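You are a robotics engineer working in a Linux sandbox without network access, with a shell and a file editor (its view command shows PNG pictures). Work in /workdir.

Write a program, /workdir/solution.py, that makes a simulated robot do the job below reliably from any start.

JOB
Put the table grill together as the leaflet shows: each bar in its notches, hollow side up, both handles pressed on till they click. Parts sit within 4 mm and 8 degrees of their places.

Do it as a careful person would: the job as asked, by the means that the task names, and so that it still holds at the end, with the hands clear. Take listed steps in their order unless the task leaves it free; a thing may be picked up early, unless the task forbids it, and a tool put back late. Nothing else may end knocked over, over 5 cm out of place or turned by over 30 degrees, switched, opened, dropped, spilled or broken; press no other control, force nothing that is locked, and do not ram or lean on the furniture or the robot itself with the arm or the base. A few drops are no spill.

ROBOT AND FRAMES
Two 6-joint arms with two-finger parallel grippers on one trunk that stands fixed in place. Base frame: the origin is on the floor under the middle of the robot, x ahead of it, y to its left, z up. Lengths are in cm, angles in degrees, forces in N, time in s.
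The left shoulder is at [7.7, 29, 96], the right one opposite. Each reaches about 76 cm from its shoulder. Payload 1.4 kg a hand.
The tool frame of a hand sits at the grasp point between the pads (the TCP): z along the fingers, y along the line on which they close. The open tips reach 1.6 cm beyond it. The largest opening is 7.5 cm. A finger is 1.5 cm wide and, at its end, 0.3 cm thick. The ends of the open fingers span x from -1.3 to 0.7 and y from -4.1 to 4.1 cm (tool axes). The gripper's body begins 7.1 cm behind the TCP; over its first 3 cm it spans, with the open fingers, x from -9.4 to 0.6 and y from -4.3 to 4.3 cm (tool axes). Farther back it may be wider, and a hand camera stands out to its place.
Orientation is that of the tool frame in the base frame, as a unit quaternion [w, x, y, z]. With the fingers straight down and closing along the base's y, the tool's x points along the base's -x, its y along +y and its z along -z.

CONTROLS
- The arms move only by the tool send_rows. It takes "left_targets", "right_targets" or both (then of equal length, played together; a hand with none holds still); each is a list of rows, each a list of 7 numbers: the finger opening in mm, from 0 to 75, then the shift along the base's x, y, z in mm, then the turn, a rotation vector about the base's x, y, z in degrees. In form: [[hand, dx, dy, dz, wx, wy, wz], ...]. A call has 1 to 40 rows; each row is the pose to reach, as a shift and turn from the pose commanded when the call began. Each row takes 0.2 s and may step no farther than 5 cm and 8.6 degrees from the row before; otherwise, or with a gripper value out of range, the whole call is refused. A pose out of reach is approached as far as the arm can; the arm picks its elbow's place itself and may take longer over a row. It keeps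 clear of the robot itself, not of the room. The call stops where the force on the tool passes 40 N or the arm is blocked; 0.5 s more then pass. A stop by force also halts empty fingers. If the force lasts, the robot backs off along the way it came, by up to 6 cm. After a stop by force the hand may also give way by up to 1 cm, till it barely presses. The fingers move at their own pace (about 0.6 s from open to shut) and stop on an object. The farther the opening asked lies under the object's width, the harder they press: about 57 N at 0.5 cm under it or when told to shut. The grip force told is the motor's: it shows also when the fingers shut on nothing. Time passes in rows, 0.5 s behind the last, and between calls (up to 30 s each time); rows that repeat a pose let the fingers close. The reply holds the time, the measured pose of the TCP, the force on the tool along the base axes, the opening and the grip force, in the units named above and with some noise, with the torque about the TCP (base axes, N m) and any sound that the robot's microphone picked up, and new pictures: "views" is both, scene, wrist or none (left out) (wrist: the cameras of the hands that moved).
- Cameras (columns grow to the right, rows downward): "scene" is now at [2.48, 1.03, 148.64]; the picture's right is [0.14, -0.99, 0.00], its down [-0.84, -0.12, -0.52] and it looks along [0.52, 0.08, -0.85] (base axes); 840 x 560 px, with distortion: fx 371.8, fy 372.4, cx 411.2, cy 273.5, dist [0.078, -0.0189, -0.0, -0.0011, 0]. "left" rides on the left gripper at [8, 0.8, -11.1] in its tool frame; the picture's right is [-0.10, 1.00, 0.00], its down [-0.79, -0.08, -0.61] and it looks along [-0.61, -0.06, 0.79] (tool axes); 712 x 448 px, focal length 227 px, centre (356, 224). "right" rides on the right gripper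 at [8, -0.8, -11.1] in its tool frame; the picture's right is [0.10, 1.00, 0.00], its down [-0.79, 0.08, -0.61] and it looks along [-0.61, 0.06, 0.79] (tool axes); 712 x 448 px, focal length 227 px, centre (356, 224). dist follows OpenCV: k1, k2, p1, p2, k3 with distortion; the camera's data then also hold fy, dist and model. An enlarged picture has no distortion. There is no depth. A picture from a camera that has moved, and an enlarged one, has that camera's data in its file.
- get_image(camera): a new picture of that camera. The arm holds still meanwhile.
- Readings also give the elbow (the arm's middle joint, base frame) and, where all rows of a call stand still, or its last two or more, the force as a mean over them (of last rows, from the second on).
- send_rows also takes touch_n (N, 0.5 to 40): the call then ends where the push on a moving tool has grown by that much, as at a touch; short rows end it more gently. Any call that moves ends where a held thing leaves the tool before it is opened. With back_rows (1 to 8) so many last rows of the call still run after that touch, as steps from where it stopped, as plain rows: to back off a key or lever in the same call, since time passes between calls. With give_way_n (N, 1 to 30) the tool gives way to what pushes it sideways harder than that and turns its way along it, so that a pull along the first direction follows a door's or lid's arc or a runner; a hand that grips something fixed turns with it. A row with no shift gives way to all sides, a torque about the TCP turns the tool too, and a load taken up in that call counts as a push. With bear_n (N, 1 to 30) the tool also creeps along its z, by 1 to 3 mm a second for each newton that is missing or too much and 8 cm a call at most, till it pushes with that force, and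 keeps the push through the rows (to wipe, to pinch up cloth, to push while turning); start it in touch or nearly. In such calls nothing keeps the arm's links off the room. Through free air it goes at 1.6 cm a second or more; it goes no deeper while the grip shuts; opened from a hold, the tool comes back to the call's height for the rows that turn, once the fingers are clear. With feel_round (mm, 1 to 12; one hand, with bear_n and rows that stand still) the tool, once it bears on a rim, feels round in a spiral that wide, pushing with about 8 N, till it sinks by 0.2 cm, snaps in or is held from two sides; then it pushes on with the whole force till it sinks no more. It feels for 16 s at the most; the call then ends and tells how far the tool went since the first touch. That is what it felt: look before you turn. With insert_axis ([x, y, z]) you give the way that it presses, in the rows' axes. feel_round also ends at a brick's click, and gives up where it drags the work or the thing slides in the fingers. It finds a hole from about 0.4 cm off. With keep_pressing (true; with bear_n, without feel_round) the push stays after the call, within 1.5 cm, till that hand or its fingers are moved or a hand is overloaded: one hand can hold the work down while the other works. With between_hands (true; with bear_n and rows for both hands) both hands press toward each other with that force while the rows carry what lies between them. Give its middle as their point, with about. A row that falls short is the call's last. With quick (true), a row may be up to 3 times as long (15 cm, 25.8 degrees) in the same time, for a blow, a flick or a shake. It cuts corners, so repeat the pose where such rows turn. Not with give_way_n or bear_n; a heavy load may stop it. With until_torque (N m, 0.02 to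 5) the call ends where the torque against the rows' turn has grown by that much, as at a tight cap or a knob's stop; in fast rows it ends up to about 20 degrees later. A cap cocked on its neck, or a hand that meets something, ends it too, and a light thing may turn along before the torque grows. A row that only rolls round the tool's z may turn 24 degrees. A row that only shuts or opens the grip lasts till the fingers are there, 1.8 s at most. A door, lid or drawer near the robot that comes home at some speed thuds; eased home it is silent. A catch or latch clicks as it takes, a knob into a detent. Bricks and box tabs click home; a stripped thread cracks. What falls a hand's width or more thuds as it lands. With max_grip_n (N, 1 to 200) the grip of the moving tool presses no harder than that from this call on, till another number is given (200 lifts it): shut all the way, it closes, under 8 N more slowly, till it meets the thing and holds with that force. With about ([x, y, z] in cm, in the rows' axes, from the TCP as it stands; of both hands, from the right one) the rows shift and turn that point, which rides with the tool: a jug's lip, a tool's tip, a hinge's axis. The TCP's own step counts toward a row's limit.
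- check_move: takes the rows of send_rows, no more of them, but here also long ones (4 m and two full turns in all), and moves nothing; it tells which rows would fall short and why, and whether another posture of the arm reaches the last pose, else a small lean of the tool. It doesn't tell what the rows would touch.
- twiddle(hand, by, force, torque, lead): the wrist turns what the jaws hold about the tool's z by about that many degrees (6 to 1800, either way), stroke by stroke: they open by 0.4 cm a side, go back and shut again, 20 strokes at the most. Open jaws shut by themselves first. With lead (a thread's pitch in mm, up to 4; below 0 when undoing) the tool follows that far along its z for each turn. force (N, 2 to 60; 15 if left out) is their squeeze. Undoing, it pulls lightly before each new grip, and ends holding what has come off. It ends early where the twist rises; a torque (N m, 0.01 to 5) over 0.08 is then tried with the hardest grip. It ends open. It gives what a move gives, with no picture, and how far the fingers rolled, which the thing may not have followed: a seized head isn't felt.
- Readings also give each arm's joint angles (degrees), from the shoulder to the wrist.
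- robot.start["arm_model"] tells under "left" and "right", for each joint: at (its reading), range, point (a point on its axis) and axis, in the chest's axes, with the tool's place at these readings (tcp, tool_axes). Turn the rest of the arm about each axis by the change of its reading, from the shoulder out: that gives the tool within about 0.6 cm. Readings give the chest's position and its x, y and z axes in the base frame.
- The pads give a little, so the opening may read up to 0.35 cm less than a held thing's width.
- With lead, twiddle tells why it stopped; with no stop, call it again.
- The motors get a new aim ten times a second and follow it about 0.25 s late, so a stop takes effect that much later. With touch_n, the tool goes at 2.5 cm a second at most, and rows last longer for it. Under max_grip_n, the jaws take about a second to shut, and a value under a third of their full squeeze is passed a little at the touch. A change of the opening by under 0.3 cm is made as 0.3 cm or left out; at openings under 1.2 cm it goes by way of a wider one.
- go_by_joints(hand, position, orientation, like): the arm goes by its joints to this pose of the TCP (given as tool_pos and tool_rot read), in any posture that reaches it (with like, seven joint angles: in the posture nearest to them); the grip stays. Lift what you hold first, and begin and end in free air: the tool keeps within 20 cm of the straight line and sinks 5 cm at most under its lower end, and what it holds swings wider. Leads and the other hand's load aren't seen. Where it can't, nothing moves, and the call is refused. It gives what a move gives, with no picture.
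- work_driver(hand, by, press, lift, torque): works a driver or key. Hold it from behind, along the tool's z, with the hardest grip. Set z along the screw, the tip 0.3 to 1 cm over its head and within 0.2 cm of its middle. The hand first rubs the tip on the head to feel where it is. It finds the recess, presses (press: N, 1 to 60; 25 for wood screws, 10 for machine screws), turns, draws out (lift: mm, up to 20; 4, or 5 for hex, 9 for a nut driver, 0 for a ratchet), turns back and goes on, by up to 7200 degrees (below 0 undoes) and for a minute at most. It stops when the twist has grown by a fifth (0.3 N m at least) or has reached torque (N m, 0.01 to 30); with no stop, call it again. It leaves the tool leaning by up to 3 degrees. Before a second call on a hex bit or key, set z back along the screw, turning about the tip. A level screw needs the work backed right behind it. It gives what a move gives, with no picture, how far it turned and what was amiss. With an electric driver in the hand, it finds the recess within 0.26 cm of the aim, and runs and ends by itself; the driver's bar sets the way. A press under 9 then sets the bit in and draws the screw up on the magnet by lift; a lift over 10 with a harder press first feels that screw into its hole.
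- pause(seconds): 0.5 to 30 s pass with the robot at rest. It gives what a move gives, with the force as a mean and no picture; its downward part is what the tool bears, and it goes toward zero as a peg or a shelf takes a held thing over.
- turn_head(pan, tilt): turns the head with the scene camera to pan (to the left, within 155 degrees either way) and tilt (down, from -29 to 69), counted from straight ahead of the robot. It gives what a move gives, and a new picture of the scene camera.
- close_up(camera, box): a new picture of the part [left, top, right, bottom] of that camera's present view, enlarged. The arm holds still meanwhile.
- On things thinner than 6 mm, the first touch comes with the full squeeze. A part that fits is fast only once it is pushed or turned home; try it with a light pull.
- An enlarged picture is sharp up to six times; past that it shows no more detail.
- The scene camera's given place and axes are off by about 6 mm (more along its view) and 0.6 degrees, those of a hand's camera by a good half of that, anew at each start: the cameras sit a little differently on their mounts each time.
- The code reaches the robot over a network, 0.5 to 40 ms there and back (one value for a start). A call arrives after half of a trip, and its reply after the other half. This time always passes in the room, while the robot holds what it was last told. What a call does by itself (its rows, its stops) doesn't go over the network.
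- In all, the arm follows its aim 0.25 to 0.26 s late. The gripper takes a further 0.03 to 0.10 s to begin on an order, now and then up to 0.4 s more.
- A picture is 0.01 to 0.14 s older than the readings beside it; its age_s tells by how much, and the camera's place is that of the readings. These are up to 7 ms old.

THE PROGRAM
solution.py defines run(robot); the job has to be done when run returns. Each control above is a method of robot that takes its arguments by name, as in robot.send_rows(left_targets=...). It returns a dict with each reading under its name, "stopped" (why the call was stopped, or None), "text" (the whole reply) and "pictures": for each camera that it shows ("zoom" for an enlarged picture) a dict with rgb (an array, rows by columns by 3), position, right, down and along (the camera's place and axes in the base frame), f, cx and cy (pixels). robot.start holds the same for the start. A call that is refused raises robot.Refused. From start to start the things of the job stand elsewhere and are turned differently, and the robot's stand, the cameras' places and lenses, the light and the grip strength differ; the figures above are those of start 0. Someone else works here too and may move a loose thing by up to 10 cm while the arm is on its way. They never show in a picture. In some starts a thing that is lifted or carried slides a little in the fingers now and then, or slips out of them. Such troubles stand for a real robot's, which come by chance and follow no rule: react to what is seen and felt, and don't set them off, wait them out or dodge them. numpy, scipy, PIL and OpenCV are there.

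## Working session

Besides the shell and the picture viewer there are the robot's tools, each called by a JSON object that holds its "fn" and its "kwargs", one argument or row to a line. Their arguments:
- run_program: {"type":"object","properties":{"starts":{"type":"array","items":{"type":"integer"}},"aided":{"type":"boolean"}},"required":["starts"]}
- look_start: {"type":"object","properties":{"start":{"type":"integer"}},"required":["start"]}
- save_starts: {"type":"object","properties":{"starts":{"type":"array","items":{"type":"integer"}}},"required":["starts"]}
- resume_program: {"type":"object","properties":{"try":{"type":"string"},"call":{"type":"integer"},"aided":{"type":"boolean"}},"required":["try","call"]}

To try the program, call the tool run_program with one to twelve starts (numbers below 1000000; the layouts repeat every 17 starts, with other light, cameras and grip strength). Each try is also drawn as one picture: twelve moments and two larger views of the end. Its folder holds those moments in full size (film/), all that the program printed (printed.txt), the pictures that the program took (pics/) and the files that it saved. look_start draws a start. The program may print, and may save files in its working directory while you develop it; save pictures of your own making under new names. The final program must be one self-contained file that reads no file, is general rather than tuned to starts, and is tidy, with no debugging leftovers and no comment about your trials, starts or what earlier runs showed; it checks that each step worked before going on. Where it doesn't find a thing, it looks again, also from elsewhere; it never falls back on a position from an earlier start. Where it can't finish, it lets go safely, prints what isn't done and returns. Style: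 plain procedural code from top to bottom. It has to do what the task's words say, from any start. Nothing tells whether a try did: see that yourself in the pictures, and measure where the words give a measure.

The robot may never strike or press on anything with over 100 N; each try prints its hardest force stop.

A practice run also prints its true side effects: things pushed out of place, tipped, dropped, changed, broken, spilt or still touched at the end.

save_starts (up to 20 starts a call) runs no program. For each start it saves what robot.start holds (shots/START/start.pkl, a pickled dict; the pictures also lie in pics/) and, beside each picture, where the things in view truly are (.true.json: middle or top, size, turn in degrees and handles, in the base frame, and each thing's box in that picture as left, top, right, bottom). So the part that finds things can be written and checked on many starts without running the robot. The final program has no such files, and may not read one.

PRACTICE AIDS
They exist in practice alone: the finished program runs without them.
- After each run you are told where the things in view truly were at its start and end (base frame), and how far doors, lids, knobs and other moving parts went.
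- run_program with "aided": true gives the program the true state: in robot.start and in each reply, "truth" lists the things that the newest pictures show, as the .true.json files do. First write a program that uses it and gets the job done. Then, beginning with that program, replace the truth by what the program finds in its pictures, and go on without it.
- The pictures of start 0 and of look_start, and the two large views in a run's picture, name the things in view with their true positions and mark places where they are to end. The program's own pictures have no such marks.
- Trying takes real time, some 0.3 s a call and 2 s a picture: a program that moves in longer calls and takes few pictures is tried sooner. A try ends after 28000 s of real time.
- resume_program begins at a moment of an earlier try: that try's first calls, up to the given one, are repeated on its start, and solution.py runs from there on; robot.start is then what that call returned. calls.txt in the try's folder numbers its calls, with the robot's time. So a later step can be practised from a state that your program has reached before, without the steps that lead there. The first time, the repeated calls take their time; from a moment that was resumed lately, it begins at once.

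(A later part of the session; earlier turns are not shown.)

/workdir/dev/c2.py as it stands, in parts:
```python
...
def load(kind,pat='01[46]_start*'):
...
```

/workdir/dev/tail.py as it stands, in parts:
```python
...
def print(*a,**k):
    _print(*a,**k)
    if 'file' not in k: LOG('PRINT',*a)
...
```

{"fn": "run_program", "kwargs": {
  "starts": [75,76,77,78,79,80,81,82,83,84,85,86]
}}

```text
start 75: the program ran to its end; ended at 931 s after 476 calls; force stops 0; side effects: none; picture: runs/036_start75/film.png
truly, at the start (base frame, cm): table grill middle [55.0, -5.0, 79.2], turned -90.0 degrees; ash pan middle [60.7, 23.8, 75.1], turned -90.0 degrees; coal grate middle [70.7, -40.5, 75.1], turned 163.0 degrees; grease cup middle [32.1, -21.3, 75.8], turned -99.0 degrees; grease gutter middle [34.0, -4.4, 74.8], turned -78.0 degrees; grill bar middle [39.5, 15.7, 75.0], turned -90.0 degrees; grill bar middle [39.6, 21.8, 75.0], turned -84.0 degrees; grill bar middle [37.2, 33.4, 75.0], turned -134.0 degrees; grill bar middle [47.3, -25.0, 75.0], turned -90.0 degrees; grill bar middle [47.2, -43.7, 75.0], turned 91.0 degrees; grill bar middle [42.6, -34.7, 75.0], turned -100.0 degrees; wooden handle middle [35.1, 9.6, 75.5], turned -4.0 degrees; wooden handle middle [41.4, -3.3, 75.5], turned 176.0 degrees; long mixer tube middle [40.0, -52.0, 77.7], turned -90.0 degrees
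truly, at the end (base frame, cm): table grill middle [55.0, -5.0, 79.2], turned -90.0 degrees; ash pan middle [57.5, -5.0, 79.0], turned -90.0 degrees; coal grate middle [57.5, -5.0, 81.5], turned 90.0 degrees; grease cup middle [47.1, -5.1, 78.8], turned 168.0 degrees; grease gutter middle [48.2, -5.0, 82.0], turned -90.0 degrees; grill bar middle [57.3, -3.2, 84.1], turned -90.0 degrees; grill bar middle [57.3, 0.4, 84.1], turned -90.0 degrees; grill bar middle [57.3, 4.0, 84.1], turned -90.0 degrees; grill bar middle [57.3, -6.8, 84.1], turned -90.0 degrees; grill bar middle [57.3, -14.0, 84.1], turned 90.0 degrees; grill bar middle [57.3, -10.4, 84.1], turned -90.0 degrees; wooden handle middle [57.5, 9.3, 83.7], turned 91.0 degrees; wooden handle middle [57.5, -19.3, 83.7], turned -120.0 degrees; short mixer tube middle [38.0, -60.0, 76.5], turned -90.0 degrees; long mixer tube middle [40.0, -52.0, 77.7], turned -90.0 degrees; brass jet middle [38.0, -68.0, 75.1], turned -90.0 degrees

start 76: the program ran to its end; ended at 951 s after 482 calls; force stops 0; side effects: none; picture: runs/036_start76/film.png
truly, at the start (base frame, cm): table grill middle [55.2, 10.4, 79.2], turned -89.0 degrees; ash pan middle [59.6, 41.7, 75.1], turned -94.0 degrees; coal grate middle [62.7, -24.3, 75.1], turned -71.0 degrees; grease cup middle [37.7, -30.8, 75.8], turned -175.0 degrees; grease gutter middle [36.6, 5.1, 74.8], turned -75.0 degrees; grill bar middle [41.5, 29.5, 75.0], turned -90.0 degrees; grill bar middle [41.5, 34.5, 75.0], turned -90.0 degrees; grill bar middle [36.3, 47.3, 75.0], turned 1.0 degrees; grill bar middle [40.1, -9.6, 75.0], turned -89.0 degrees; grill bar middle [40.9, -15.8, 75.0], turned -90.0 degrees; grill bar middle [41.5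, -19.5, 75.0], turned -90.0 degrees; wooden handle middle [36.8, 20.4, 75.5], turned -168.0 degrees; wooden handle middle [42.7, 41.2, 75.5], turned -139.0 degrees; long mixer tube middle [40.0, -37.0, 77.7], turned -90.0 degrees
truly, at the end (base frame, cm): table grill middle [55.2, 10.4, 79.2], turned -89.0 degrees; ash pan middle [57.6, 10.4, 79.0], turned -89.0 degrees; coal grate middle [57.7, 10.4, 81.5], turned -89.0 degrees; grease cup middle [47.4, 10.2, 78.8], turned -97.0 degrees; grease gutter middle [48.1, 10.4, 82.0], turned -89.0 degrees; grill bar middle [57.4, 12.2, 84.1], turned -89.0 degrees; grill bar middle [57.3, 15.8, 84.1], turned -89.0 degrees; grill bar middle [57.4, 19.4, 84.1], turned -89.0 degrees; grill bar middle [57.6, 8.6, 84.1], turned -89.0 degrees; grill bar middle [57.7, 5.0, 84.1], turned -89.0 degrees; grill bar middle [57.8, 1.4, 84.1], turned -89.0 degrees; wooden handle middle [57.9, -3.9, 83.7], turned -130.0 degrees; wooden handle middle [57.4, 24.7, 83.7], turned 133.0 degrees; brass jet middle [38.0, -59.0, 75.1], turned -90.0 degrees; brass jet middle [38.0, -65.0, 75.1], turned -90.0 degrees; brass jet middle [38.0, -53.0, 75.1], turned -90.0 degrees
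the right hand camera does not show what it should

start 77: the program ran to its end; ended at 977 s after 490 calls; force stops 0; side effects: none; picture: runs/036_start77/film.png
truly, at the start (base frame, cm): table grill middle [55.0, 5.0, 79.2], turned -90.0 degrees; ash pan middle [61.3, 36.9, 75.1], turned -79.0 degrees; coal grate middle [69.1, -23.7, 75.1], turned -173.0 degrees; grease cup middle [38.8, 2.9, 75.8], turned -156.0 degrees; grease gutter middle [31.2, 0.6, 74.8], turned -89.0 degrees; grill bar middle [41.5, 24.5, 75.0], turned -90.0 degrees; grill bar middle [39.3, 28.1, 75.0], turned -90.0 degrees; grill bar middle [40.2, 35.5, 75.0], turned -68.0 degrees; grill bar middle [41.7, -14.8, 75.0], turned -97.0 degrees; grill bar middle [39.4, -20.2, 75.0], turned -94.0 degrees; grill bar middle [41.8, -29.5, 75.0], turned -81.0 degrees; wooden handle middle [41.7, 20.1, 75.5], turned -173.0 degrees; wooden handle middle [39.0, 12.6, 75.5], turned -156.0 degrees; long mixer tube middle [40.0, -42.0, 77.7], turned -90.0 degrees
truly, at the end (base frame, cm): table grill middle [55.0, 5.0, 79.2], turned -90.0 degrees; ash pan middle [57.5, 4.9, 79.0], turned -90.0 degrees; coal grate middle [57.5, 5.0, 81.5], turned -90.0 degrees; grease cup middle [47.1, 5.1, 78.8], turned -69.0 degrees; grease gutter middle [48.1, 5.1, 82.0], turned -90.0 degrees; grill bar middle [57.4, 6.8, 84.1], turned -90.0 degrees; grill bar middle [57.3, 10.4, 84.1], turned -90.0 degrees; grill bar middle [57.3, 14.0, 84.1], turned -90.0 degrees; grill bar middle [57.3, 3.2, 84.1], turned -90.0 degrees; grill bar middle [57.3, -0.4, 84.1], turned -90.0 degrees; grill bar middle [57.3, -4.0, 84.1], turned -90.0 degrees; wooden handle middle [57.5, 19.3, 83.7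], turned 120.0 degrees; wooden handle middle [57.5, -9.3, 83.7], turned -131.0 degrees; brass jet middle [38.0, -58.0, 75.1], turned -90.0 degrees; brass jet middle [38.0, -64.0, 75.1], turned -90.0 degrees; short mixer tube middle [38.0, -50.0, 76.5], turned -90.0 degrees

start 78: the program ran to its end; ended at 1050 s after 525 calls; force stops 0; side effects: none; picture: runs/036_start78/film.png
truly, at the start (base frame, cm): table grill middle [59.6, -3.5, 79.2], turned -91.0 degrees; ash pan middle [66.5, 26.0, 75.1], turned -91.0 degrees; coal grate middle [76.3, -32.9, 75.1], turned -6.0 degrees; grease cup middle [44.5, -4.0, 75.8], turned 44.0 degrees; grease gutter middle [37.2, 0.7, 74.8], turned -97.0 degrees; grill bar middle [48.9, 33.6, 75.0], turned -77.0 degrees; grill bar middle [45.4, 19.9, 75.0], turned -91.0 degrees; grill bar middle [48.8, 24.6, 75.0], turned -85.0 degrees; grill bar middle [49.8, -25.2, 75.0], turned -87.0 degrees; grill bar middle [46.5, -29.5, 75.0], turned -90.0 degrees; grill bar middle [48.8, -38.0, 75.0], turned -82.0 degrees; wooden handle middle [43.3, 15.3, 75.5], turned -29.0 degrees; wooden handle middle [41.0, -16.5, 75.5], turned 162.0 degrees
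truly, at the end (base frame, cm): table grill middle [59.6, -3.5, 79.2], turned -91.0 degrees; ash pan middle [62.1, -3.5, 79.0], turned -92.0 degrees; coal grate middle [62.1, -3.6, 81.5], turned -92.0 degrees; grease cup middle [51.7, -3.4, 78.8], turned 25.0 degrees; grease gutter middle [52.7, -3.5, 82.0], turned -91.0 degrees; grill bar middle [62.1, 5.4, 84.1], turned -91.0 degrees; grill bar middle [62.0, -1.8, 84.1], turned -91.0 degrees; grill bar middle [62.0, 1.8, 84.1], turned -91.0 degrees; grill bar middle [61.8, -5.4, 84.1], turned -91.0 degrees; grill bar middle [61.6, -12.6, 84.1], turned -91.0 degrees; grill bar middle [61.7, -9.0, 84.1], turned -91.0 degrees; wooden handle middle [62.4, 10.7, 83.7], turned 97.0 degrees; wooden handle middle [61.7, -17.9, 83.7], turned -131.0 degrees; short mixer tube middle [43.0, -60.0, 76.5], turned -90.0 degrees; long mixer tube middle [45.0, -52.0, 77.7], turned -90.0 degrees; brass jet middle [43.0, -68.0, 75.1], turned -90.0 degrees
there is no way to take the cup

start 79: the program ran to its end; ended at 1054 s after 547 calls; force stops 0; side effects: none; picture: runs/036_start79/film.png
truly, at the start (base frame, cm): table grill middle [60.1, 5.0, 79.2], turned -90.0 degrees; ash pan middle [64.2, 33.3, 75.1], turned -89.0 degrees; coal grate middle [67.7, -25.1, 75.1], turned 86.0 degrees; grease cup middle [46.1, 9.6, 75.8], turned 180.0 degrees; grease gutter middle [40.2, 7.2, 74.8], turned -91.0 degrees; grill bar middle [46.7, 25.0, 75.0], turned -87.0 degrees; grill bar middle [46.4, 30.7, 75.0], turned -91.0 degrees; grill bar middle [46.5, 34.5, 75.0], turned -90.0 degrees; grill bar middle [45.5, -14.8, 75.0], turned -89.0 degrees; grill bar middle [46.3, -22.0, 75.0], turned -84.0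 degrees; grill bar middle [45.2, -30.7, 75.0], turned 67.0 degrees; wooden handle middle [51.6, 46.5, 75.5], turned -8.0 degrees; wooden handle middle [38.8, 44.4, 75.5], turned 106.0 degrees; long mixer tube middle [45.0, -42.0, 77.7], turned -90.0 degrees; short mixer tube middle [43.0, -50.0, 76.5], turned -90.0 degrees; long mixer tube middle [52.0, -47.0, 77.7], turned -90.0 degrees
truly, at the end (base frame, cm): table grill middle [60.1, 5.0, 79.2], turned -90.0 degrees; ash pan middle [62.5, 4.9, 79.0], turned -90.0 degrees; coal grate middle [62.4, 5.0, 81.5], turned 90.0 degrees; grease cup middle [52.1, 5.0, 78.8], turned -158.0 degrees; grease gutter middle [53.1, 5.1, 82.0], turned -90.0 degrees; grill bar middle [62.3, 6.8, 84.1], turned -90.0 degrees; grill bar middle [62.3, 10.4, 84.1], turned -90.0 degrees; grill bar middle [62.3, 14.0, 84.1], turned -90.0 degrees; grill bar middle [62.3, 3.2, 84.1], turned -90.0 degrees; grill bar middle [62.3, -0.4, 84.1], turned -90.0 degrees; grill bar middle [62.4, -4.0, 84.1], turned 90.0 degrees; wooden handle middle [62.5, 19.3, 83.7], turned 111.0 degrees; wooden handle middle [62.5, -9.3, 83.7], turned -105.0 degrees; brass jet middle [43.0, -58.0, 75.1], turned -90.0 degrees; short mixer tube middle [43.0, -50.0, 76.5], turned -90.0 degrees; brass jet middle [43.0, -64.0, 75.1], turned -90.0 degrees
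the grate slipped out of the fingers
the bar does not sit as it should
the bar does not sit as it should

start 80: the program ran to its end; ended at 968 s after 500 calls; force stops 0; side effects: none; picture: runs/036_start80/film.png
truly, at the start (base frame, cm): table grill middle [56.4, 4.8, 79.2], turned -94.0 degrees; ash pan middle [61.6, 33.7, 75.1], turned -94.0 degrees; coal grate middle [68.7, -30.1, 75.1], turned -80.0 degrees; grease cup middle [41.1, -10.3, 75.8], turned -82.0 degrees; grease gutter middle [31.6, 10.1, 74.8], turned 80.0 degrees; grill bar middle [41.5, 24.5, 75.0], turned -90.0 degrees; grill bar middle [42.5, 30.0, 75.0], turned -95.0 degrees; grill bar middle [40.4, 35.9, 75.0], turned -93.0 degrees; grill bar middle [48.5, -35.7, 75.0], turned 91.0 degrees; grill bar middle [43.4, -16.4, 75.0], turned -98.0 degrees; grill bar middle [43.2, -27.3, 75.0], turned -66.0 degrees; wooden handle middle [46.1, 45.2, 75.5], turned 53.0 degrees; wooden handle middle [41.0, 1.6, 75.5], turned -69.0 degrees; long mixer tube middle [40.0, -42.0, 77.7], turned -90.0 degrees; long mixer tube middle [47.0, -47.0, 77.7], turned -90.0 degrees; short mixer tube middle [38.0, -50.0, 76.5], turned -90.0 degrees
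truly, at the end (base frame, cm): table grill middle [56.4, 4.8, 79.2], turned -94.0 degrees; ash pan middle [58.8, 4.6, 79.0], turned -94.0 degrees; coal grate middle [58.9, 4.7, 81.5], turned -94.0 degrees; grease cup middle [48.5, 5.4, 78.8], turned -11.0 degrees; grease gutter middle [49.5, 5.3, 82.0], turned 86.0 degrees; grill bar middle [58.9, 6.5, 84.1], turned -94.0 degrees; grill bar middle [59.0, 10.1, 84.1], turned -94.0 degrees; grill bar middle [59.4, 13.6, 84.1], turned -94.0 degrees; grill bar middle [58.2, -4.3, 84.1], turned 86.0 degrees; grill bar middle [58.5, 2.9, 84.1], turned -94.0 degrees; grill bar middle [58.3, -0.7, 84.1], turned -94.0 degrees; wooden handle middle [59.7, 18.9, 83.7], turned 105.0 degrees; wooden handle middle [57.9, -9.6, 83.7], turned -122.0 degrees; brass jet middle [38.0, -58.0, 75.1], turned -90.0 degrees; short mixer tube middle [38.0, -50.0, 76.5], turned -90.0 degrees; brass jet middle [38.0, -64.0, 75.1], turned -90.0 degrees
the grate does not sit as it should
the gutter does not sit as it should
the right arm stopped in row 20 (right hand): the arm was blocked; the commanded pose is now the measured one

start 81: the program ran to its end; ended at 1030 s after 526 calls; force stops 0; side effects: none; picture: runs/036_start81/film.png
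truly, at the start (base frame, cm): table grill middle [60.0, 0.0, 79.2], turned -90.0 degrees; ash pan middle [65.6, 27.9, 75.1], turned -83.0 degrees; coal grate middle [77.3, -31.8, 75.1], turned 88.0 degrees; grease cup middle [54.3, -38.9, 75.8], turned 134.0 degrees; grease gutter middle [38.3, -4.1, 74.8], turned -96.0 degrees; grill bar middle [45.9, 20.0, 75.0], turned -86.0 degrees; grill bar middle [44.5, 28.0, 75.0], turned -98.0 degrees; grill bar middle [50.7, 41.5, 75.0], turned -92.0 degrees; grill bar middle [44.4, -20.3, 75.0], turned -87.0 degrees; grill bar middle [46.2, -24.7, 75.0], turned -88.0 degrees; grill bar middle [53.8, -31.0, 75.0], turned -90.0 degrees; wooden handle middle [45.1, -1.4, 75.5], turned -167.0 degrees; wooden handle middle [37.8, 12.3, 75.5], turned -130.0 degrees; long mixer tube middle [45.0, -47.0, 77.7], turned -90.0 degrees
truly, at the end (base frame, cm): table grill middle [60.0, 0.0, 79.2], turned -90.0 degrees; ash pan middle [62.3, -0.1, 79.0], turned -90.0 degrees; coal grate middle [62.6, 0.1, 81.5], turned 90.0 degrees; grease cup middle [52.2, -0.1, 78.8], turned 127.0 degrees; grease gutter middle [53.2, -0.2, 82.0], turned -90.0 degrees; grill bar middle [62.3, 1.8, 84.1], turned -90.0 degrees; grill bar middle [62.3, 5.4, 84.1], turned -90.0 degrees; grill bar middle [62.3, 9.0, 84.1], turned -90.0 degrees; grill bar middle [62.3, -1.8, 84.1], turned -90.0 degrees; grill bar middle [62.3, -5.4, 84.1], turned -90.0 degrees; grill bar middle [62.3, -9.0, 84.1], turned -90.0 degrees; wooden handle middle [62.5, -14.3, 83.7], turned -25.0 degrees; wooden handle middle [62.5, 14.3, 83.7], turned 132.0 degrees; short mixer tube middle [43.0, -55.0, 76.5], turned -90.0 degrees; brass jet middle [43.0, -63.0, 75.1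], turned -90.0 degrees; brass jet middle [43.0, -69.0, 75.1], turned -90.0 degrees
the handle is no longer where it was

start 82: the program ran to its end; ended at 1041 s after 525 calls; force stops 0; side effects: none; picture: runs/036_start82/film.png
truly, at the start (base frame, cm): table grill middle [59.5, 14.4, 79.2], turned -90.0 degrees; ash pan middle [67.5, 45.1, 75.1], turned -92.0 degrees; coal grate middle [77.8, -13.9, 75.1], turned 173.0 degrees; grease cup middle [44.8, 11.7, 75.8], turned 9.0 degrees; grease gutter middle [38.6, 15.1, 74.8], turned -91.0 degrees; grill bar middle [46.4, 53.1, 75.0], turned 117.0 degrees; grill bar middle [46.6, 40.1, 75.0], turned -86.0 degrees; grill bar middle [46.5, 44.5, 75.0], turned -90.0 degrees; grill bar middle [49.5, -5.8, 75.0], turned -91.0 degrees; grill bar middle [55.3, -14.1, 75.0], turned -89.0 degrees; grill bar middle [53.4, -24.1, 75.0], turned -99.0 degrees; wooden handle middle [45.0, 33.7, 75.5], turned 174.0 degrees; wooden handle middle [39.7, 0.2, 75.5], turned 174.0 degrees; long mixer tube middle [45.0, -32.0, 77.7], turned -90.0 degrees
truly, at the end (base frame, cm): table grill middle [59.5, 14.4, 79.2], turned -90.0 degrees; ash pan middle [62.0, 14.5, 79.0], turned -90.0 degrees; coal grate middle [61.8, 14.4, 81.5], turned -90.0 degrees; grease cup middle [51.6, 14.4, 78.8], turned 22.0 degrees; grease gutter middle [52.7, 14.3, 82.0], turned -90.0 degrees; grill bar middle [61.8, 23.4, 84.1], turned 90.0 degrees; grill bar middle [61.7, 16.2, 84.1], turned -90.0 degrees; grill bar middle [61.8, 19.8, 84.1], turned -90.0 degrees; grill bar middle [61.9, 12.6, 84.1], turned -90.0 degrees; grill bar middle [61.8, 9.0, 84.1], turned 90.0 degrees; grill bar middle [62.2, 5.4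, 84.1], turned -90.0 degrees; wooden handle middle [61.9, 28.7, 83.7], turned 130.0 degrees; wooden handle middle [62.1, 0.1, 83.7], turned -151.0 degrees; brass jet middle [43.0, -60.0, 75.1], turned -90.0 degrees; brass jet middle [43.0, -54.0, 75.1], turned -90.0 degrees; brass jet middle [43.0, -48.0, 75.1], turned -90.0 degrees
the gutter slipped out of the fingers

start 83: the program ran to its end; ended at 15 s after 27 calls; force stops 0; side effects: none; picture: runs/036_start83/film.png
truly, at the start (base frame, cm): table grill middle [56.9, 4.4, 79.2], turned -90.0 degrees; ash pan middle [62.3, 34.1, 75.1], turned -89.0 degrees; coal grate middle [69.0, -29.7, 75.1], turned -178.0 degrees; grease cup middle [40.7, -6.9, 75.8], turned 102.0 degrees; grease gutter middle [31.6, 5.5, 74.8], turned -93.0 degrees; grill bar middle [41.5, 24.5, 75.0], turned -90.0 degrees; grill bar middle [44.9, 31.6, 75.0], turned -90.0 degrees; grill bar middle [43.9, 42.0, 75.0], turned 131.0 degrees; grill bar middle [39.1, -15.2, 75.0], turned -91.0 degrees; grill bar middle [43.7, -23.4, 75.0], turned -87.0 degrees; grill bar middle [40.6, -31.5, 75.0], turned -104.0 degrees; wooden handle middle [39.8, 14.5, 75.5], turned -77.0 degrees; wooden handle middle [39.5, 4.5, 75.5], turned -27.0 degrees; long mixer tube middle [40.0, -42.0, 77.7], turned -90.0 degrees; long mixer tube middle [47.0, -47.0, 77.7], turned -90.0 degrees
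truly, at the end (base frame, cm): table grill middle [56.9, 4.4, 79.2], turned -90.0 degrees; ash pan middle [62.3, 34.1, 75.1], turned -89.0 degrees; coal grate middle [69.0, -29.7, 75.1], turned -178.0 degrees; grease cup middle [40.7, -6.9, 75.8], turned 102.0 degrees; grease gutter middle [31.6, 5.5, 74.8], turned -93.0 degrees; grill bar middle [41.5, 24.5, 75.0], turned -90.0 degrees; grill bar middle [44.9, 31.6, 75.0], turned -90.0 degrees; grill bar middle [43.9, 42.0, 75.0], turned 131.0 degrees; grill bar middle [39.1, -15.2, 75.0], turned -91.0 degrees; grill bar middle [43.7, -23.4, 75.0], turned -87.0 degrees; grill bar middle [40.6, -31.5, 75.0], turned -104.0 degrees; wooden handle middle [39.8, 14.5, 75.5], turned -77.0 degrees; wooden handle middle [39.5, 4.5, 75.5], turned -27.0 degrees; brass jet middle [38.0, -64.0, 75.1], turned -90.0 degrees; brass jet middle [38.0, -58.0, 75.1], turned -90.0 degrees; short mixer tube middle [38.0, -50.0, 76.5], turned -90.0 degrees
no such method
no such method
no such method
no such method
no such method
no such method
no such method
no such method
no such method
not done: the pan of step 1 is not in its place
not done: the grate of step 2 is not in its place
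not done: the cup of step 3 is not in its place
not done: the gutter of step 4 is not in its place
not done: the bar of step 5 is not in its place
not done: the bar of step 6 is not in its place
not done: the bar of step 7 is not in its place
not done: the bar of step 8 is not in its place
not done: the bar of step 9 is not in its place
not done: the bar of step 10 is not in its place
not done: the handle of step 11 is not in its place
not done: the handle of step 12 is not in its place

start 84: the program ran to its end; ended at 823 s after 429 calls; force stops 0; side effects: none; picture: runs/036_start84/film.png
truly, at the start (base frame, cm): table grill middle [54.9, 9.3, 79.2], turned -89.0 degrees; ash pan middle [60.5, 43.4, 75.1], turned -97.0 degrees; coal grate middle [66.1, -24.9, 75.1], turned 34.0 degrees; grease cup middle [40.0, 16.5, 75.8], turned -66.0 degrees; grease gutter middle [31.4, 8.0, 74.8], turned -91.0 degrees; grill bar middle [44.4, 29.1, 75.0], turned -90.0 degrees; grill bar middle [39.3, 33.1, 75.0], turned -89.0 degrees; grill bar middle [42.2, 45.5, 75.0], turned -27.0 degrees; grill bar middle [41.5, -9.5, 75.0], turned -90.0 degrees; grill bar middle [39.9, -16.3, 75.0], turned -98.0 degrees; grill bar middle [40.4, -28.1, 75.0], turned 86.0 degrees; wooden handle middle [32.8, 39.8, 75.5], turned 178.0 degrees; wooden handle middle [39.3, -3.1, 75.5], turned 93.0 degrees; long mixer tube middle [40.0, -37.0, 77.7], turned -90.0 degrees; short mixer tube middle [38.0, -45.0, 76.5], turned -90.0 degrees; long mixer tube middle [47.0, -42.0, 77.7], turned -90.0 degrees
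truly, at the end (base frame, cm): table grill middle [54.9, 9.3, 79.2], turned -89.0 degrees; ash pan middle [57.3, 9.4, 79.0], turned -89.0 degrees; coal grate middle [57.4, 9.3, 81.5], turned 92.0 degrees; grease cup middle [47.0, 9.3, 78.8], turned -96.0 degrees; grease gutter middle [48.2, 9.1, 82.0], turned -89.0 degrees; grill bar middle [57.2, 11.2, 84.1], turned -89.0 degrees; grill bar middle [57.1, 14.8, 84.1], turned -89.0 degrees; grill bar middle [56.9, 18.4, 84.1], turned -89.0 degrees; grill bar middle [57.2, 7.6, 84.1], turned -89.0 degrees; grill bar middle [57.3, 4.0, 84.1], turned -89.0 degrees; grill bar middle [57.4, 0.4, 84.1], turned 91.0 degrees; wooden handle middle [57.0, 23.7, 83.7], turned 131.0 degrees; wooden handle middle [57.6, -4.9, 83.7], turned -87.0 degrees; brass jet middle [38.0, -59.0, 75.1], turned -90.0 degrees; brass jet middle [38.0, -53.0, 75.1], turned -90.0 degrees; brass jet middle [38.0, -65.0, 75.1], turned -90.0 degrees
the bar is no longer where it was

start 85: the program ran to its end; ended at 877 s after 443 calls; force stops 0; side effects: none; picture: runs/036_start85/film.png
truly, at the start (base frame, cm): table grill middle [55.8, 4.5, 79.2], turned -89.0 degrees; ash pan middle [64.8, 32.4, 75.1], turned -94.0 degrees; coal grate middle [67.1, -30.3, 75.1], turned 149.0 degrees; grease cup middle [39.5, -35.7, 75.8], turned -177.0 degrees; grease gutter middle [33.0, 4.3, 74.8], turned -88.0 degrees; grill bar middle [41.5, 24.5, 75.0], turned -90.0 degrees; grill bar middle [41.2, 30.0, 75.0], turned -95.0 degrees; grill bar middle [42.1, 41.7, 75.0], turned -127.0 degrees; grill bar middle [41.1, -15.0, 75.0], turned -89.0 degrees; grill bar middle [41.3, -22.3, 75.0], turned -78.0 degrees; grill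 bar middle [41.1, -2.6, 75.0], turned -9.0 degrees; wooden handle middle [32.5, 18.7, 75.5], turned -87.0 degrees; wooden handle middle [39.5, 12.1, 75.5], turned 17.0 degrees; long mixer tube middle [40.0, -42.0, 77.7], turned -90.0 degrees
truly, at the end (base frame, cm): table grill middle [55.8, 4.5, 79.2], turned -89.0 degrees; ash pan middle [58.4, 4.5, 79.0], turned -89.0 degrees; coal grate middle [58.1, 4.6, 81.5], turned -89.0 degrees; grease cup middle [47.9, 4.3, 78.8], turned -110.0 degrees; grease gutter middle [48.8, 4.5, 82.0], turned -89.0 degrees; grill bar middle [58.0, 6.3, 84.1], turned -89.0 degrees; grill bar middle [57.9, 9.9, 84.1], turned -89.0 degrees; grill bar middle [58.1, 13.5, 84.1], turned -89.0 degrees; grill bar middle [58.1, -0.9, 84.1], turned -89.0 degrees; grill bar middle [58.1, -4.5, 84.1], turned -89.0 degrees; grill bar middle [58.2, 2.7, 84.1], turned -89.0 degrees; wooden handle middle [58.0, 18.8, 83.7], turned 128.0 degrees; wooden handle middle [58.4, -9.8, 83.7], turned -90.0 degrees; brass jet middle [38.0, -58.0, 75.1], turned -90.0 degrees; brass jet middle [38.0, -64.0, 75.1], turned -90.0 degrees; short mixer tube middle [38.0, -50.0, 76.5], turned -90.0 degrees

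start 86: the program ran to its end; ended at 943 s after 478 calls; force stops 0; side effects: none; picture: runs/036_start86/film.png
truly, at the start (base frame, cm): table grill middle [56.7, 10.3, 79.2], turned -88.0 degrees; ash pan middle [60.9, 40.4, 75.1], turned -85.0 degrees; coal grate middle [65.1, -22.0, 75.1], turned -68.0 degrees; grease cup middle [41.3, 2.7, 75.8], turned -82.0 degrees; grease gutter middle [34.6, 4.8, 74.8], turned -93.0 degrees; grill bar middle [42.5, 30.1, 75.0], turned -90.0 degrees; grill bar middle [43.2, 35.0, 75.0], turned -87.0 degrees; grill bar middle [42.4, 44.6, 75.0], turned 111.0 degrees; grill bar middle [42.2, -10.4, 75.0], turned -88.0 degrees; grill bar middle [40.2, -17.9, 75.0], turned -102.0 degrees; grill bar middle [43.5, -30.9, 75.0], turned 93.0 degrees; wooden handle middle [38.3, 22.1, 75.5], turned -87.0 degrees; wooden handle middle [40.8, 13.8, 75.5], turned 120.0 degrees; long mixer tube middle [40.0, -37.0, 77.7], turned -90.0 degrees; short mixer tube middle [38.0, -45.0, 76.5], turned -90.0 degrees; long mixer tube middle [47.0, -42.0, 77.7], turned -90.0 degrees
truly, at the end (base frame, cm): table grill middle [56.7, 10.3, 79.2], turned -88.0 degrees; ash pan middle [59.1, 10.4, 79.0], turned -88.0 degrees; coal grate middle [59.1, 10.5, 81.5], turned -88.0 degrees; grease cup middle [48.7, 10.1, 78.8], turned 10.0 degrees; grease gutter middle [49.8, 10.1, 82.0], turned -88.0 degrees; grill bar middle [58.9, 12.2, 84.1], turned -88.0 degrees; grill bar middle [58.7, 15.8, 84.1], turned -88.0 degrees; grill bar middle [58.6, 19.4, 84.1], turned 92.0 degrees; grill bar middle [59.1, 8.6, 84.1], turned -88.0 degrees; grill bar middle [59.2, 5.0, 84.1], turned -88.0 degrees; grill bar middle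 [59.3, 1.4, 84.1], turned 92.0 degrees; wooden handle middle [58.6, 24.7, 83.7], turned 131.0 degrees; wooden handle middle [59.7, -3.9, 83.7], turned -103.0 degrees; brass jet middle [38.0, -59.0, 75.1], turned -90.0 degrees; brass jet middle [38.0, -53.0, 75.1], turned -90.0 degrees; brass jet middle [38.0, -65.0, 75.1], turned -90.0 degrees
the pan slipped out of the fingers
```

```bash
cd /workdir; ls runs/036_start83 runs/036_start83/pics | head -50; head -12 runs/036_start83/calls.txt | cut -c1-250; head -20 runs/036_start83/log.txt; cat runs/036_start83/printed.txt | head -5; echo; head -8 runs/036_start84/calls.txt | cut -c1-250; grep -l "no such" runs/*/printed.txt
```

```text
runs/036_start83:
D.pkl
calls.txt
film
film.png
log.txt
pics
printed.txt
solution.py

runs/036_start83/pics:
000_left.json
000_left.png
000_right.json
000_right.png
000_scene.json
000_scene.png
1 1.8 s go_by_joints
2 3.6 s go_by_joints
3 4.3 s go_by_joints
4 5.0 s go_by_joints
5 5.8 s go_by_joints
6 6.5 s go_by_joints
7 7.2 s go_by_joints
8 7.9 s go_by_joints
9 8.7 s go_by_joints
10 9.4 s go_by_joints
11 10.1 s go_by_joints
12 10.8 s go_by_joints
   4    3 PRINT no such method
   7    5 PRINT no such method
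   8    6 PRINT no such method
  10    7 PRINT no such method
  12    9 PRINT no such method
  16   10 PRINT no such method
  17   12 PRINT no such method
  19   13 PRINT no such method
  22   15 PRINT no such method
  22   15 PRINT not done: the pan of step 1 is not in its place
  22   15 PRINT not done: the grate of step 2 is not in its place
  22   15 PRINT not done: the cup of step 3 is not in its place
  22   15 PRINT not done: the gutter of step 4 is not in its place
  22   15 PRINT not done: the bar of step 5 is not in its place
  22   15 PRINT not done: the bar of step 6 is not in its place
  22   15 PRINT not done: the bar of step 7 is not in its place
  22   15 PRINT not done: the bar of step 8 is not in its place
  22   15 PRINT not done: the bar of step 9 is not in its place
  22   15 PRINT not done: the bar of step 10 is not in its place
  22   15 PRINT not done: the handle of step 11 is not in its place
no such method
no such method
no such method
no such method
no such method

1 1.8 s go_by_joints
2 3.7 s go_by_joints
3 4.8 s turn_head
4 4.8 s close_up
5 4.9 s close_up
6 14.6 s send_rows
7 18.3 s send_rows
8 18.3 s get_image
runs/036_start83/printed.txt
```

```bash
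cd /workdir && cat runs/036_start83/pics/000_scene.json; echo; cat runs/036_start84/pics/000_scene.json; echo; sed -n 13,30p runs/036_start83/calls.txt | tr '\n' ';'; python - <<'P'
import json,glob,numpy as np
seen={}
for f in sorted(glob.glob('/workdir/runs/*/pics/000_scene.json')):
    s=int(f.split('start')[1].split('/')[0]);seen[s]=json.load(open(f))
print(len(seen))
k=list(seen.values())[0].keys();print(k)
P
```

```text
{"position": [-51.82, -107.18, 234.09], "right": [0.7686, -0.6398, 0.0], "down": [-0.2756, -0.3311, -0.9024], "along": [0.5773, 0.6936, -0.4308], "f": 346.6, "cx": 411.2, "cy": 273.5, "fy": 347.2, "dist": [0.078, -0.0189, -0.0, -0.0011, 0], "model": "radial", "age_s": 0.025}
{"position": [2.15, 1.41, 148.39], "right": [0.2034, -0.9791, 0.0], "down": [-0.852, -0.177, -0.4926], "along": [0.4823, 0.1002, -0.8702], "f": 380.3, "cx": 411.2, "cy": 273.5, "fy": 380.9, "dist": [0.078, -0.0189, -0.0, -0.0011, 0], "model": "radial", "age_s": 0.116}
13 11.6 s go_by_joints;14 12.3 s go_by_joints;15 13.0 s go_by_joints;16 13.7 s go_by_joints;17 14.4 s go_by_joints;18 15.2 s go_by_joints;80
dict_keys(['position', 'right', 'down', 'along', 'f', 'cx', 'cy', 'fy', 'dist', 'model', 'age_s'])
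```

View /workdir/runs/036_start83/pics/000_scene.png

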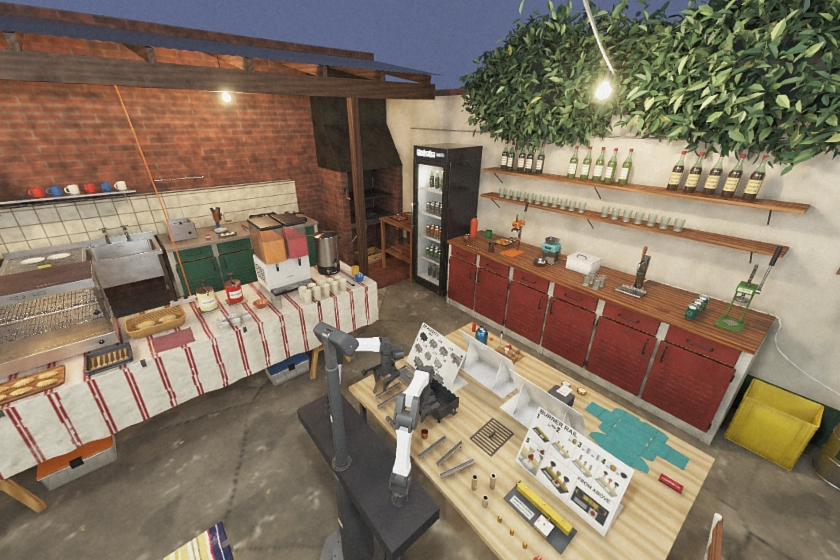

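{"fn": "save_starts", "kwargs": {
  "starts": [83]
}}

```text
shots/83: start.pkl, pics/000_scene.true.json, pics/000_right.true.json, pics/000_left.true.json
```

```bash
cd /workdir && python - <<'P'
import pickle,json,glob,numpy as np
s=pickle.load(open('shots/83/start.pkl','rb'))
print(s.keys());print(s.get('text','')[:1500])
d=sorted(glob.glob('shots/*/start.pkl'));print(len(d))
s2=pickle.load(open(d[0],'rb'));print(set(s2)-set(s),set(s)-set(s2))
seen={}
for f in sorted(glob.glob('/workdir/runs/*/pics/000_scene.json')):
    n=int(f.split('start')[1].split('/')[0]);seen[n]=json.load(open(f))
P=np.array([v['position']+[v['f']] for v in seen.values()]);ok=P[:,0]>-20;print(P[ok].min(0),P[ok].max(0),(~ok).sum())
P
```

```text
dict_keys(['stopped', 'text', 't', 'left_tool_pos', 'left_tool_rot', 'left_ft_force', 'left_ft_torque', 'left_opening', 'left_grasp_force', 'left_joint angles', 'left_elbow', 'right_tool_pos', 'right_tool_rot', 'right_ft_force', 'right_ft_torque', 'right_opening', 'right_grasp_force', 'right_joint angles', 'right_elbow', 'chest position', 'chest axes', 'pictures', 'arm_model'])
t: 0.0
left_tool_pos: [28.96, 16.65, 100.19]
left_tool_rot: [0.003, 0.005, 1.0, -0.001]
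left_ft_force: [-0.4, -0.4, -0.1]
left_ft_torque: [0.02, -0.02, -0.02]
left_opening: 7.5
left_grasp_force: 0.2
left_joint angles: [26.1, 6.9, 0.0, 92.2, 80.6, 90.0, 25.5]
left_elbow: [10.62, 27.69, 122.2]
right_tool_pos: [30.89, -12.34, 100.24]
right_tool_rot: [0.002, -0.004, 1.0, 0.0]
right_ft_force: [-0.5, 0.3, -0.4]
right_ft_torque: [0.0, -0.01, 0.03]
right_opening: 7.5
right_grasp_force: 0.0
right_joint angles: [31.2, 15.7, 0.0, 81.6, 82.6, 90.1, 30.6]
right_elbow: [13.8, -25.32, 121.42]
chest position: [0.01, 0.01, 95.99]
chest axes: [[1.0, -0.0004, 0.0], [0.0004, 1.0, 0.0], [0.0, 0.0, 1.0]]
18
{'head pan, tilt'} set()
[  1.54  -1.34 147.83 305.8 ] [  3.55   2.64 150.09 431.7 ] 1
```

{"fn": "save_starts", "kwargs": {
  "starts": [100,117,134,151,168,185,202,219,236,253,270,287,304,321,338,355,372,389,406,423]
}}

```text
shots/100: start.pkl, pics/000_scene.true.json, pics/000_right.true.json, pics/000_left.true.json
shots/117: start.pkl, pics/000_scene.true.json, pics/000_right.true.json, pics/000_left.true.json
shots/134: start.pkl, pics/000_scene.true.json, pics/000_right.true.json, pics/000_left.true.json
shots/151: start.pkl, pics/000_scene.true.json, pics/000_right.true.json, pics/000_left.true.json
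shots/168: start.pkl, pics/000_scene.true.json, pics/000_right.true.json, pics/000_left.true.json
shots/185: start.pkl, pics/000_scene.true.json, pics/000_right.true.json, pics/000_left.true.json
shots/202: start.pkl, pics/000_scene.true.json, pics/000_right.true.json, pics/000_left.true.json
shots/219: start.pkl, pics/000_scene.true.json, pics/000_right.true.json, pics/000_left.true.json
shots/236: start.pkl, pics/000_scene.true.json, pics/000_right.true.json, pics/000_left.true.json
shots/253: start.pkl, pics/000_scene.true.json, pics/000_right.true.json, pics/000_left.true.json
shots/270: start.pkl, pics/000_scene.true.json, pics/000_right.true.json, pics/000_left.true.json
shots/287: start.pkl, pics/000_scene.true.json, pics/000_right.true.json, pics/000_left.true.json
shots/304: start.pkl, pics/000_scene.true.json, pics/000_right.true.json, pics/000_left.true.json
shots/321: start.pkl, pics/000_scene.true.json, pics/000_right.true.json, pics/000_left.true.json
shots/338: start.pkl, pics/000_scene.true.json, pics/000_right.true.json, pics/000_left.true.json
shots/355: start.pkl, pics/000_scene.true.json, pics/000_right.true.json, pics/000_left.true.json
shots/372: start.pkl, pics/000_scene.true.json, pics/000_right.true.json, pics/000_left.true.json
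shots/389: start.pkl, pics/000_scene.true.json, pics/000_right.true.json, pics/000_left.true.json
shots/406: start.pkl, pics/000_scene.true.json, pics/000_right.true.json, pics/000_left.true.json
shots/423: start.pkl, pics/000_scene.true.json, pics/000_right.true.json, pics/000_left.true.json
```

```bash
cd /workdir && cat > dev/cams.py <<'P'
import pickle,glob,numpy as np
n=0
for f in sorted(glob.glob('/workdir/shots/*/start.pkl'),key=lambda f:int(f.split('/')[-2])):
    s=pickle.load(open(f,'rb'));p=s['pictures']['scene'];n+=1;k=int(f.split('/')[-2])
    if 'head pan, tilt' not in s or p['position'][0]<-10: print(k,k%17,p['position'],p['along'],p['f'],'head' if 'head pan, tilt' in s else 'NO HEAD')
print(n,'starts')
P
python dev/cams.py; python - <<'P'
import pickle
for k in (100,117,134,151,168,185,202,219,236,253):
    s=pickle.load(open(f'/workdir/shots/{k}/start.pkl','rb'));print(k,s.get('head pan, tilt'),s['pictures']['scene']['f'],s['left_tool_pos'],s['right_tool_pos'])
P
```

```text
83 15 [ -51.82 -107.18  234.09] [ 0.5773  0.6936 -0.4308] 346.6 NO HEAD
38 starts
100 [8.1, 58.5] 348.9 [29.84, 14.61, 100.27] [30.0, -14.21, 100.2]
117 [8.9, 59.1] 340.5 [29.61, 15.66, 100.21] [26.24, -6.81, 100.3]
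134 [4.9, 57.9] 344.5 [30.24, 14.36, 100.24] [26.05, -7.43, 100.27]
151 [4.4, 57.7] 424.8 [30.2, 14.44, 100.21] [26.2, -6.9, 100.29]
168 [7.2, 58.2] 401.3 [30.21, 13.65, 100.26] [30.76, -12.42, 100.27]
185 [2.5, 57.3] 343.1 [28.44, 17.78, 100.2] [30.95, -12.28, 100.27]
202 [5.4, 57.7] 358.9 [25.32, 47.16, 99.85] [25.99, -8.72, 100.22]
219 [9.3, 59.6] 359.2 [30.42, 14.14, 100.23] [26.07, -8.5, 100.23]
236 [8.7, 62.0] 427.8 [30.56, 13.85, 100.26] [27.18, -45.17, 99.95]
253 [3.6, 54.1] 378.4 [30.71, 12.99, 100.27] [27.19, -45.18, 99.96]
```

{"fn": "save_starts", "kwargs": {
  "starts": [1000,1001,1002,1003,1004,1005,1006,1007,1008,1009,1010,1011,1012,1013,1014,1015,1016,1017,1018,1019]
}}

```text
shots/1000: start.pkl, pics/000_scene.true.json, pics/000_right.true.json, pics/000_left.true.json
shots/1001: start.pkl, pics/000_scene.true.json, pics/000_right.true.json, pics/000_left.true.json
shots/1002: start.pkl, pics/000_scene.true.json, pics/000_right.true.json, pics/000_left.true.json
shots/1003: start.pkl, pics/000_scene.true.json, pics/000_right.true.json, pics/000_left.true.json
shots/1004: start.pkl, pics/000_scene.true.json, pics/000_right.true.json, pics/000_left.true.json
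shots/1005: start.pkl, pics/000_scene.true.json, pics/000_right.true.json, pics/000_left.true.json
shots/1006: start.pkl, pics/000_scene.true.json, pics/000_right.true.json, pics/000_left.true.json
shots/1007: start.pkl, pics/000_scene.true.json, pics/000_right.true.json, pics/000_left.true.json
shots/1008: start.pkl, pics/000_scene.true.json, pics/000_right.true.json, pics/000_left.true.json
shots/1009: start.pkl, pics/000_scene.true.json, pics/000_right.true.json, pics/000_left.true.json
shots/1010: start.pkl, pics/000_scene.true.json, pics/000_right.true.json, pics/000_left.true.json
shots/1011: start.pkl, pics/000_scene.true.json, pics/000_right.true.json, pics/000_left.true.json
shots/1012: start.pkl, pics/000_scene.true.json, pics/000_right.true.json, pics/000_left.true.json
shots/1013: start.pkl, pics/000_scene.true.json, pics/000_right.true.json, pics/000_left.true.json
shots/1014: start.pkl, pics/000_scene.true.json, pics/000_right.true.json, pics/000_left.true.json
shots/1015: start.pkl, pics/000_scene.true.json, pics/000_right.true.json, pics/000_left.true.json
shots/1016: start.pkl, pics/000_scene.true.json, pics/000_right.true.json, pics/000_left.true.json
shots/1017: start.pkl, pics/000_scene.true.json, pics/000_right.true.json, pics/000_left.true.json
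shots/1018: start.pkl, pics/000_scene.true.json, pics/000_right.true.json, pics/000_left.true.json
shots/1019: start.pkl, pics/000_scene.true.json, pics/000_right.true.json, pics/000_left.true.json
```

{"fn": "save_starts", "kwargs": {
  "starts": [1020,1021,1022,1023,1024,1025,1026,1027,1028,1029,1030,1031,1032,1033,1034,1035,1036,1037,1038,1039]
}}

```text
shots/1020: start.pkl, pics/000_scene.true.json, pics/000_right.true.json, pics/000_left.true.json
shots/1021: start.pkl, pics/000_scene.true.json, pics/000_right.true.json, pics/000_left.true.json
shots/1022: start.pkl, pics/000_scene.true.json, pics/000_right.true.json, pics/000_left.true.json
shots/1023: start.pkl, pics/000_scene.true.json, pics/000_right.true.json, pics/000_left.true.json
shots/1024: start.pkl, pics/000_scene.true.json, pics/000_right.true.json, pics/000_left.true.json
shots/1025: start.pkl, pics/000_scene.true.json, pics/000_right.true.json, pics/000_left.true.json
shots/1026: start.pkl, pics/000_scene.true.json, pics/000_right.true.json, pics/000_left.true.json
shots/1027: start.pkl, pics/000_scene.true.json, pics/000_right.true.json, pics/000_left.true.json
shots/1028: start.pkl, pics/000_scene.true.json, pics/000_right.true.json, pics/000_left.true.json
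shots/1029: start.pkl, pics/000_scene.true.json, pics/000_right.true.json, pics/000_left.true.json
shots/1030: start.pkl, pics/000_scene.true.json, pics/000_right.true.json, pics/000_left.true.json
shots/1031: start.pkl, pics/000_scene.true.json, pics/000_right.true.json, pics/000_left.true.json
shots/1032: start.pkl, pics/000_scene.true.json, pics/000_right.true.json, pics/000_left.true.json
shots/1033: start.pkl, pics/000_scene.true.json, pics/000_right.true.json, pics/000_left.true.json
shots/1034: start.pkl, pics/000_scene.true.json, pics/000_right.true.json, pics/000_left.true.json
shots/1035: start.pkl, pics/000_scene.true.json, pics/000_right.true.json, pics/000_left.true.json
shots/1036: start.pkl, pics/000_scene.true.json, pics/000_right.true.json, pics/000_left.true.json
shots/1037: start.pkl, pics/000_scene.true.json, pics/000_right.true.json, pics/000_left.true.json
shots/1038: start.pkl, pics/000_scene.true.json, pics/000_right.true.json, pics/000_left.true.json
shots/1039: start.pkl, pics/000_scene.true.json, pics/000_right.true.json, pics/000_left.true.json
```

{"fn": "save_starts", "kwargs": {
  "starts": [1040,1041,1042,1043,1044,1045,1046,1047,1048,1049,1050,1051,1052,1053,1054,1055,1056,1057,1058,1059]
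}}

```text
shots/1040: start.pkl, pics/000_scene.true.json, pics/000_right.true.json, pics/000_left.true.json
shots/1041: start.pkl, pics/000_scene.true.json, pics/000_right.true.json, pics/000_left.true.json
shots/1042: start.pkl, pics/000_scene.true.json, pics/000_right.true.json, pics/000_left.true.json
shots/1043: start.pkl, pics/000_scene.true.json, pics/000_right.true.json, pics/000_left.true.json
shots/1044: start.pkl, pics/000_scene.true.json, pics/000_right.true.json, pics/000_left.true.json
shots/1045: start.pkl, pics/000_scene.true.json, pics/000_right.true.json, pics/000_left.true.json
shots/1046: start.pkl, pics/000_scene.true.json, pics/000_right.true.json, pics/000_left.true.json
shots/1047: start.pkl, pics/000_scene.true.json, pics/000_right.true.json, pics/000_left.true.json
shots/1048: start.pkl, pics/000_scene.true.json, pics/000_right.true.json, pics/000_left.true.json
shots/1049: start.pkl, pics/000_scene.true.json, pics/000_right.true.json, pics/000_left.true.json
shots/1050: start.pkl, pics/000_scene.true.json, pics/000_right.true.json, pics/000_left.true.json
shots/1051: start.pkl, pics/000_scene.true.json, pics/000_right.true.json, pics/000_left.true.json
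shots/1052: start.pkl, pics/000_scene.true.json, pics/000_right.true.json, pics/000_left.true.json
shots/1053: start.pkl, pics/000_scene.true.json, pics/000_right.true.json, pics/000_left.true.json
shots/1054: start.pkl, pics/000_scene.true.json, pics/000_right.true.json, pics/000_left.true.json
shots/1055: start.pkl, pics/000_scene.true.json, pics/000_right.true.json, pics/000_left.true.json
shots/1056: start.pkl, pics/000_scene.true.json, pics/000_right.true.json, pics/000_left.true.json
shots/1057: start.pkl, pics/000_scene.true.json, pics/000_right.true.json, pics/000_left.true.json
shots/1058: start.pkl, pics/000_scene.true.json, pics/000_right.true.json, pics/000_left.true.json
shots/1059: start.pkl, pics/000_scene.true.json, pics/000_right.true.json, pics/000_left.true.json
```

{"fn": "save_starts", "kwargs": {
  "starts": [1060,1061,1062,1063,1064,1065,1066,1067,1068,1069,1070,1071,1072,1073,1074,1075,1076,1077,1078,1079]
}}

```text
shots/1060: start.pkl, pics/000_scene.true.json, pics/000_right.true.json, pics/000_left.true.json
shots/1061: start.pkl, pics/000_scene.true.json, pics/000_right.true.json, pics/000_left.true.json
shots/1062: start.pkl, pics/000_scene.true.json, pics/000_right.true.json, pics/000_left.true.json
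shots/1063: start.pkl, pics/000_scene.true.json, pics/000_right.true.json, pics/000_left.true.json
shots/1064: start.pkl, pics/000_scene.true.json, pics/000_right.true.json, pics/000_left.true.json
shots/1065: start.pkl, pics/000_scene.true.json, pics/000_right.true.json, pics/000_left.true.json
shots/1066: start.pkl, pics/000_scene.true.json, pics/000_right.true.json, pics/000_left.true.json
shots/1067: start.pkl, pics/000_scene.true.json, pics/000_right.true.json, pics/000_left.true.json
shots/1068: start.pkl, pics/000_scene.true.json, pics/000_right.true.json, pics/000_left.true.json
shots/1069: start.pkl, pics/000_scene.true.json, pics/000_right.true.json, pics/000_left.true.json
shots/1070: start.pkl, pics/000_scene.true.json, pics/000_right.true.json, pics/000_left.true.json
shots/1071: start.pkl, pics/000_scene.true.json, pics/000_right.true.json, pics/000_left.true.json
shots/1072: start.pkl, pics/000_scene.true.json, pics/000_right.true.json, pics/000_left.true.json
shots/1073: start.pkl, pics/000_scene.true.json, pics/000_right.true.json, pics/000_left.true.json
shots/1074: start.pkl, pics/000_scene.true.json, pics/000_right.true.json, pics/000_left.true.json
shots/1075: start.pkl, pics/000_scene.true.json, pics/000_right.true.json, pics/000_left.true.json
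shots/1076: start.pkl, pics/000_scene.true.json, pics/000_right.true.json, pics/000_left.true.json
shots/1077: start.pkl, pics/000_scene.true.json, pics/000_right.true.json, pics/000_left.true.json
shots/1078: start.pkl, pics/000_scene.true.json, pics/000_right.true.json, pics/000_left.true.json
shots/1079: start.pkl, pics/000_scene.true.json, pics/000_right.true.json, pics/000_left.true.json
```

{"fn": "save_starts", "kwargs": {
  "starts": [1080,1081,1082,1083,1084,1085,1086,1087,1088,1089,1090,1091,1092,1093,1094,1095,1096,1097,1098,1099]
}}

```text
shots/1080: start.pkl, pics/000_scene.true.json, pics/000_right.true.json, pics/000_left.true.json
shots/1081: start.pkl, pics/000_scene.true.json, pics/000_right.true.json, pics/000_left.true.json
shots/1082: start.pkl, pics/000_scene.true.json, pics/000_right.true.json, pics/000_left.true.json
shots/1083: start.pkl, pics/000_scene.true.json, pics/000_right.true.json, pics/000_left.true.json
shots/1084: start.pkl, pics/000_scene.true.json, pics/000_right.true.json, pics/000_left.true.json
shots/1085: start.pkl, pics/000_scene.true.json, pics/000_right.true.json, pics/000_left.true.json
shots/1086: start.pkl, pics/000_scene.true.json, pics/000_right.true.json, pics/000_left.true.json
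shots/1087: start.pkl, pics/000_scene.true.json, pics/000_right.true.json, pics/000_left.true.json
shots/1088: start.pkl, pics/000_scene.true.json, pics/000_right.true.json, pics/000_left.true.json
shots/1089: start.pkl, pics/000_scene.true.json, pics/000_right.true.json, pics/000_left.true.json
shots/1090: start.pkl, pics/000_scene.true.json, pics/000_right.true.json, pics/000_left.true.json
shots/1091: start.pkl, pics/000_scene.true.json, pics/000_right.true.json, pics/000_left.true.json
shots/1092: start.pkl, pics/000_scene.true.json, pics/000_right.true.json, pics/000_left.true.json
shots/1093: start.pkl, pics/000_scene.true.json, pics/000_right.true.json, pics/000_left.true.json
shots/1094: start.pkl, pics/000_scene.true.json, pics/000_right.true.json, pics/000_left.true.json
shots/1095: start.pkl, pics/000_scene.true.json, pics/000_right.true.json, pics/000_left.true.json
shots/1096: start.pkl, pics/000_scene.true.json, pics/000_right.true.json, pics/000_left.true.json
shots/1097: start.pkl, pics/000_scene.true.json, pics/000_right.true.json, pics/000_left.true.json
shots/1098: start.pkl, pics/000_scene.true.json, pics/000_right.true.json, pics/000_left.true.json
shots/1099: start.pkl, pics/000_scene.true.json, pics/000_right.true.json, pics/000_left.true.json
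```

```bash
cd /workdir; python dev/cams.py
```

```text
83 15 [ -51.82 -107.18  234.09] [ 0.5773  0.6936 -0.4308] 346.6 NO HEAD
1047 10 [-35.61 -76.42 232.32] [ 0.605   0.5999 -0.5235] 270.7 NO HEAD
1063 9 [-51.8  -58.55 233.97] [ 0.6394  0.5609 -0.5259] 270.5 NO HEAD
1065 11 [-35.52 -71.12 228.21] [ 0.5959  0.6061 -0.5268] 264.5 NO HEAD
1074 3 [-49.03 -77.49 230.02] [ 0.6563  0.5777 -0.4854] 285.5 NO HEAD
1083 12 [-55.12 -66.32 230.  ] [ 0.6386  0.599  -0.4831] 291.2 NO HEAD
138 starts
```

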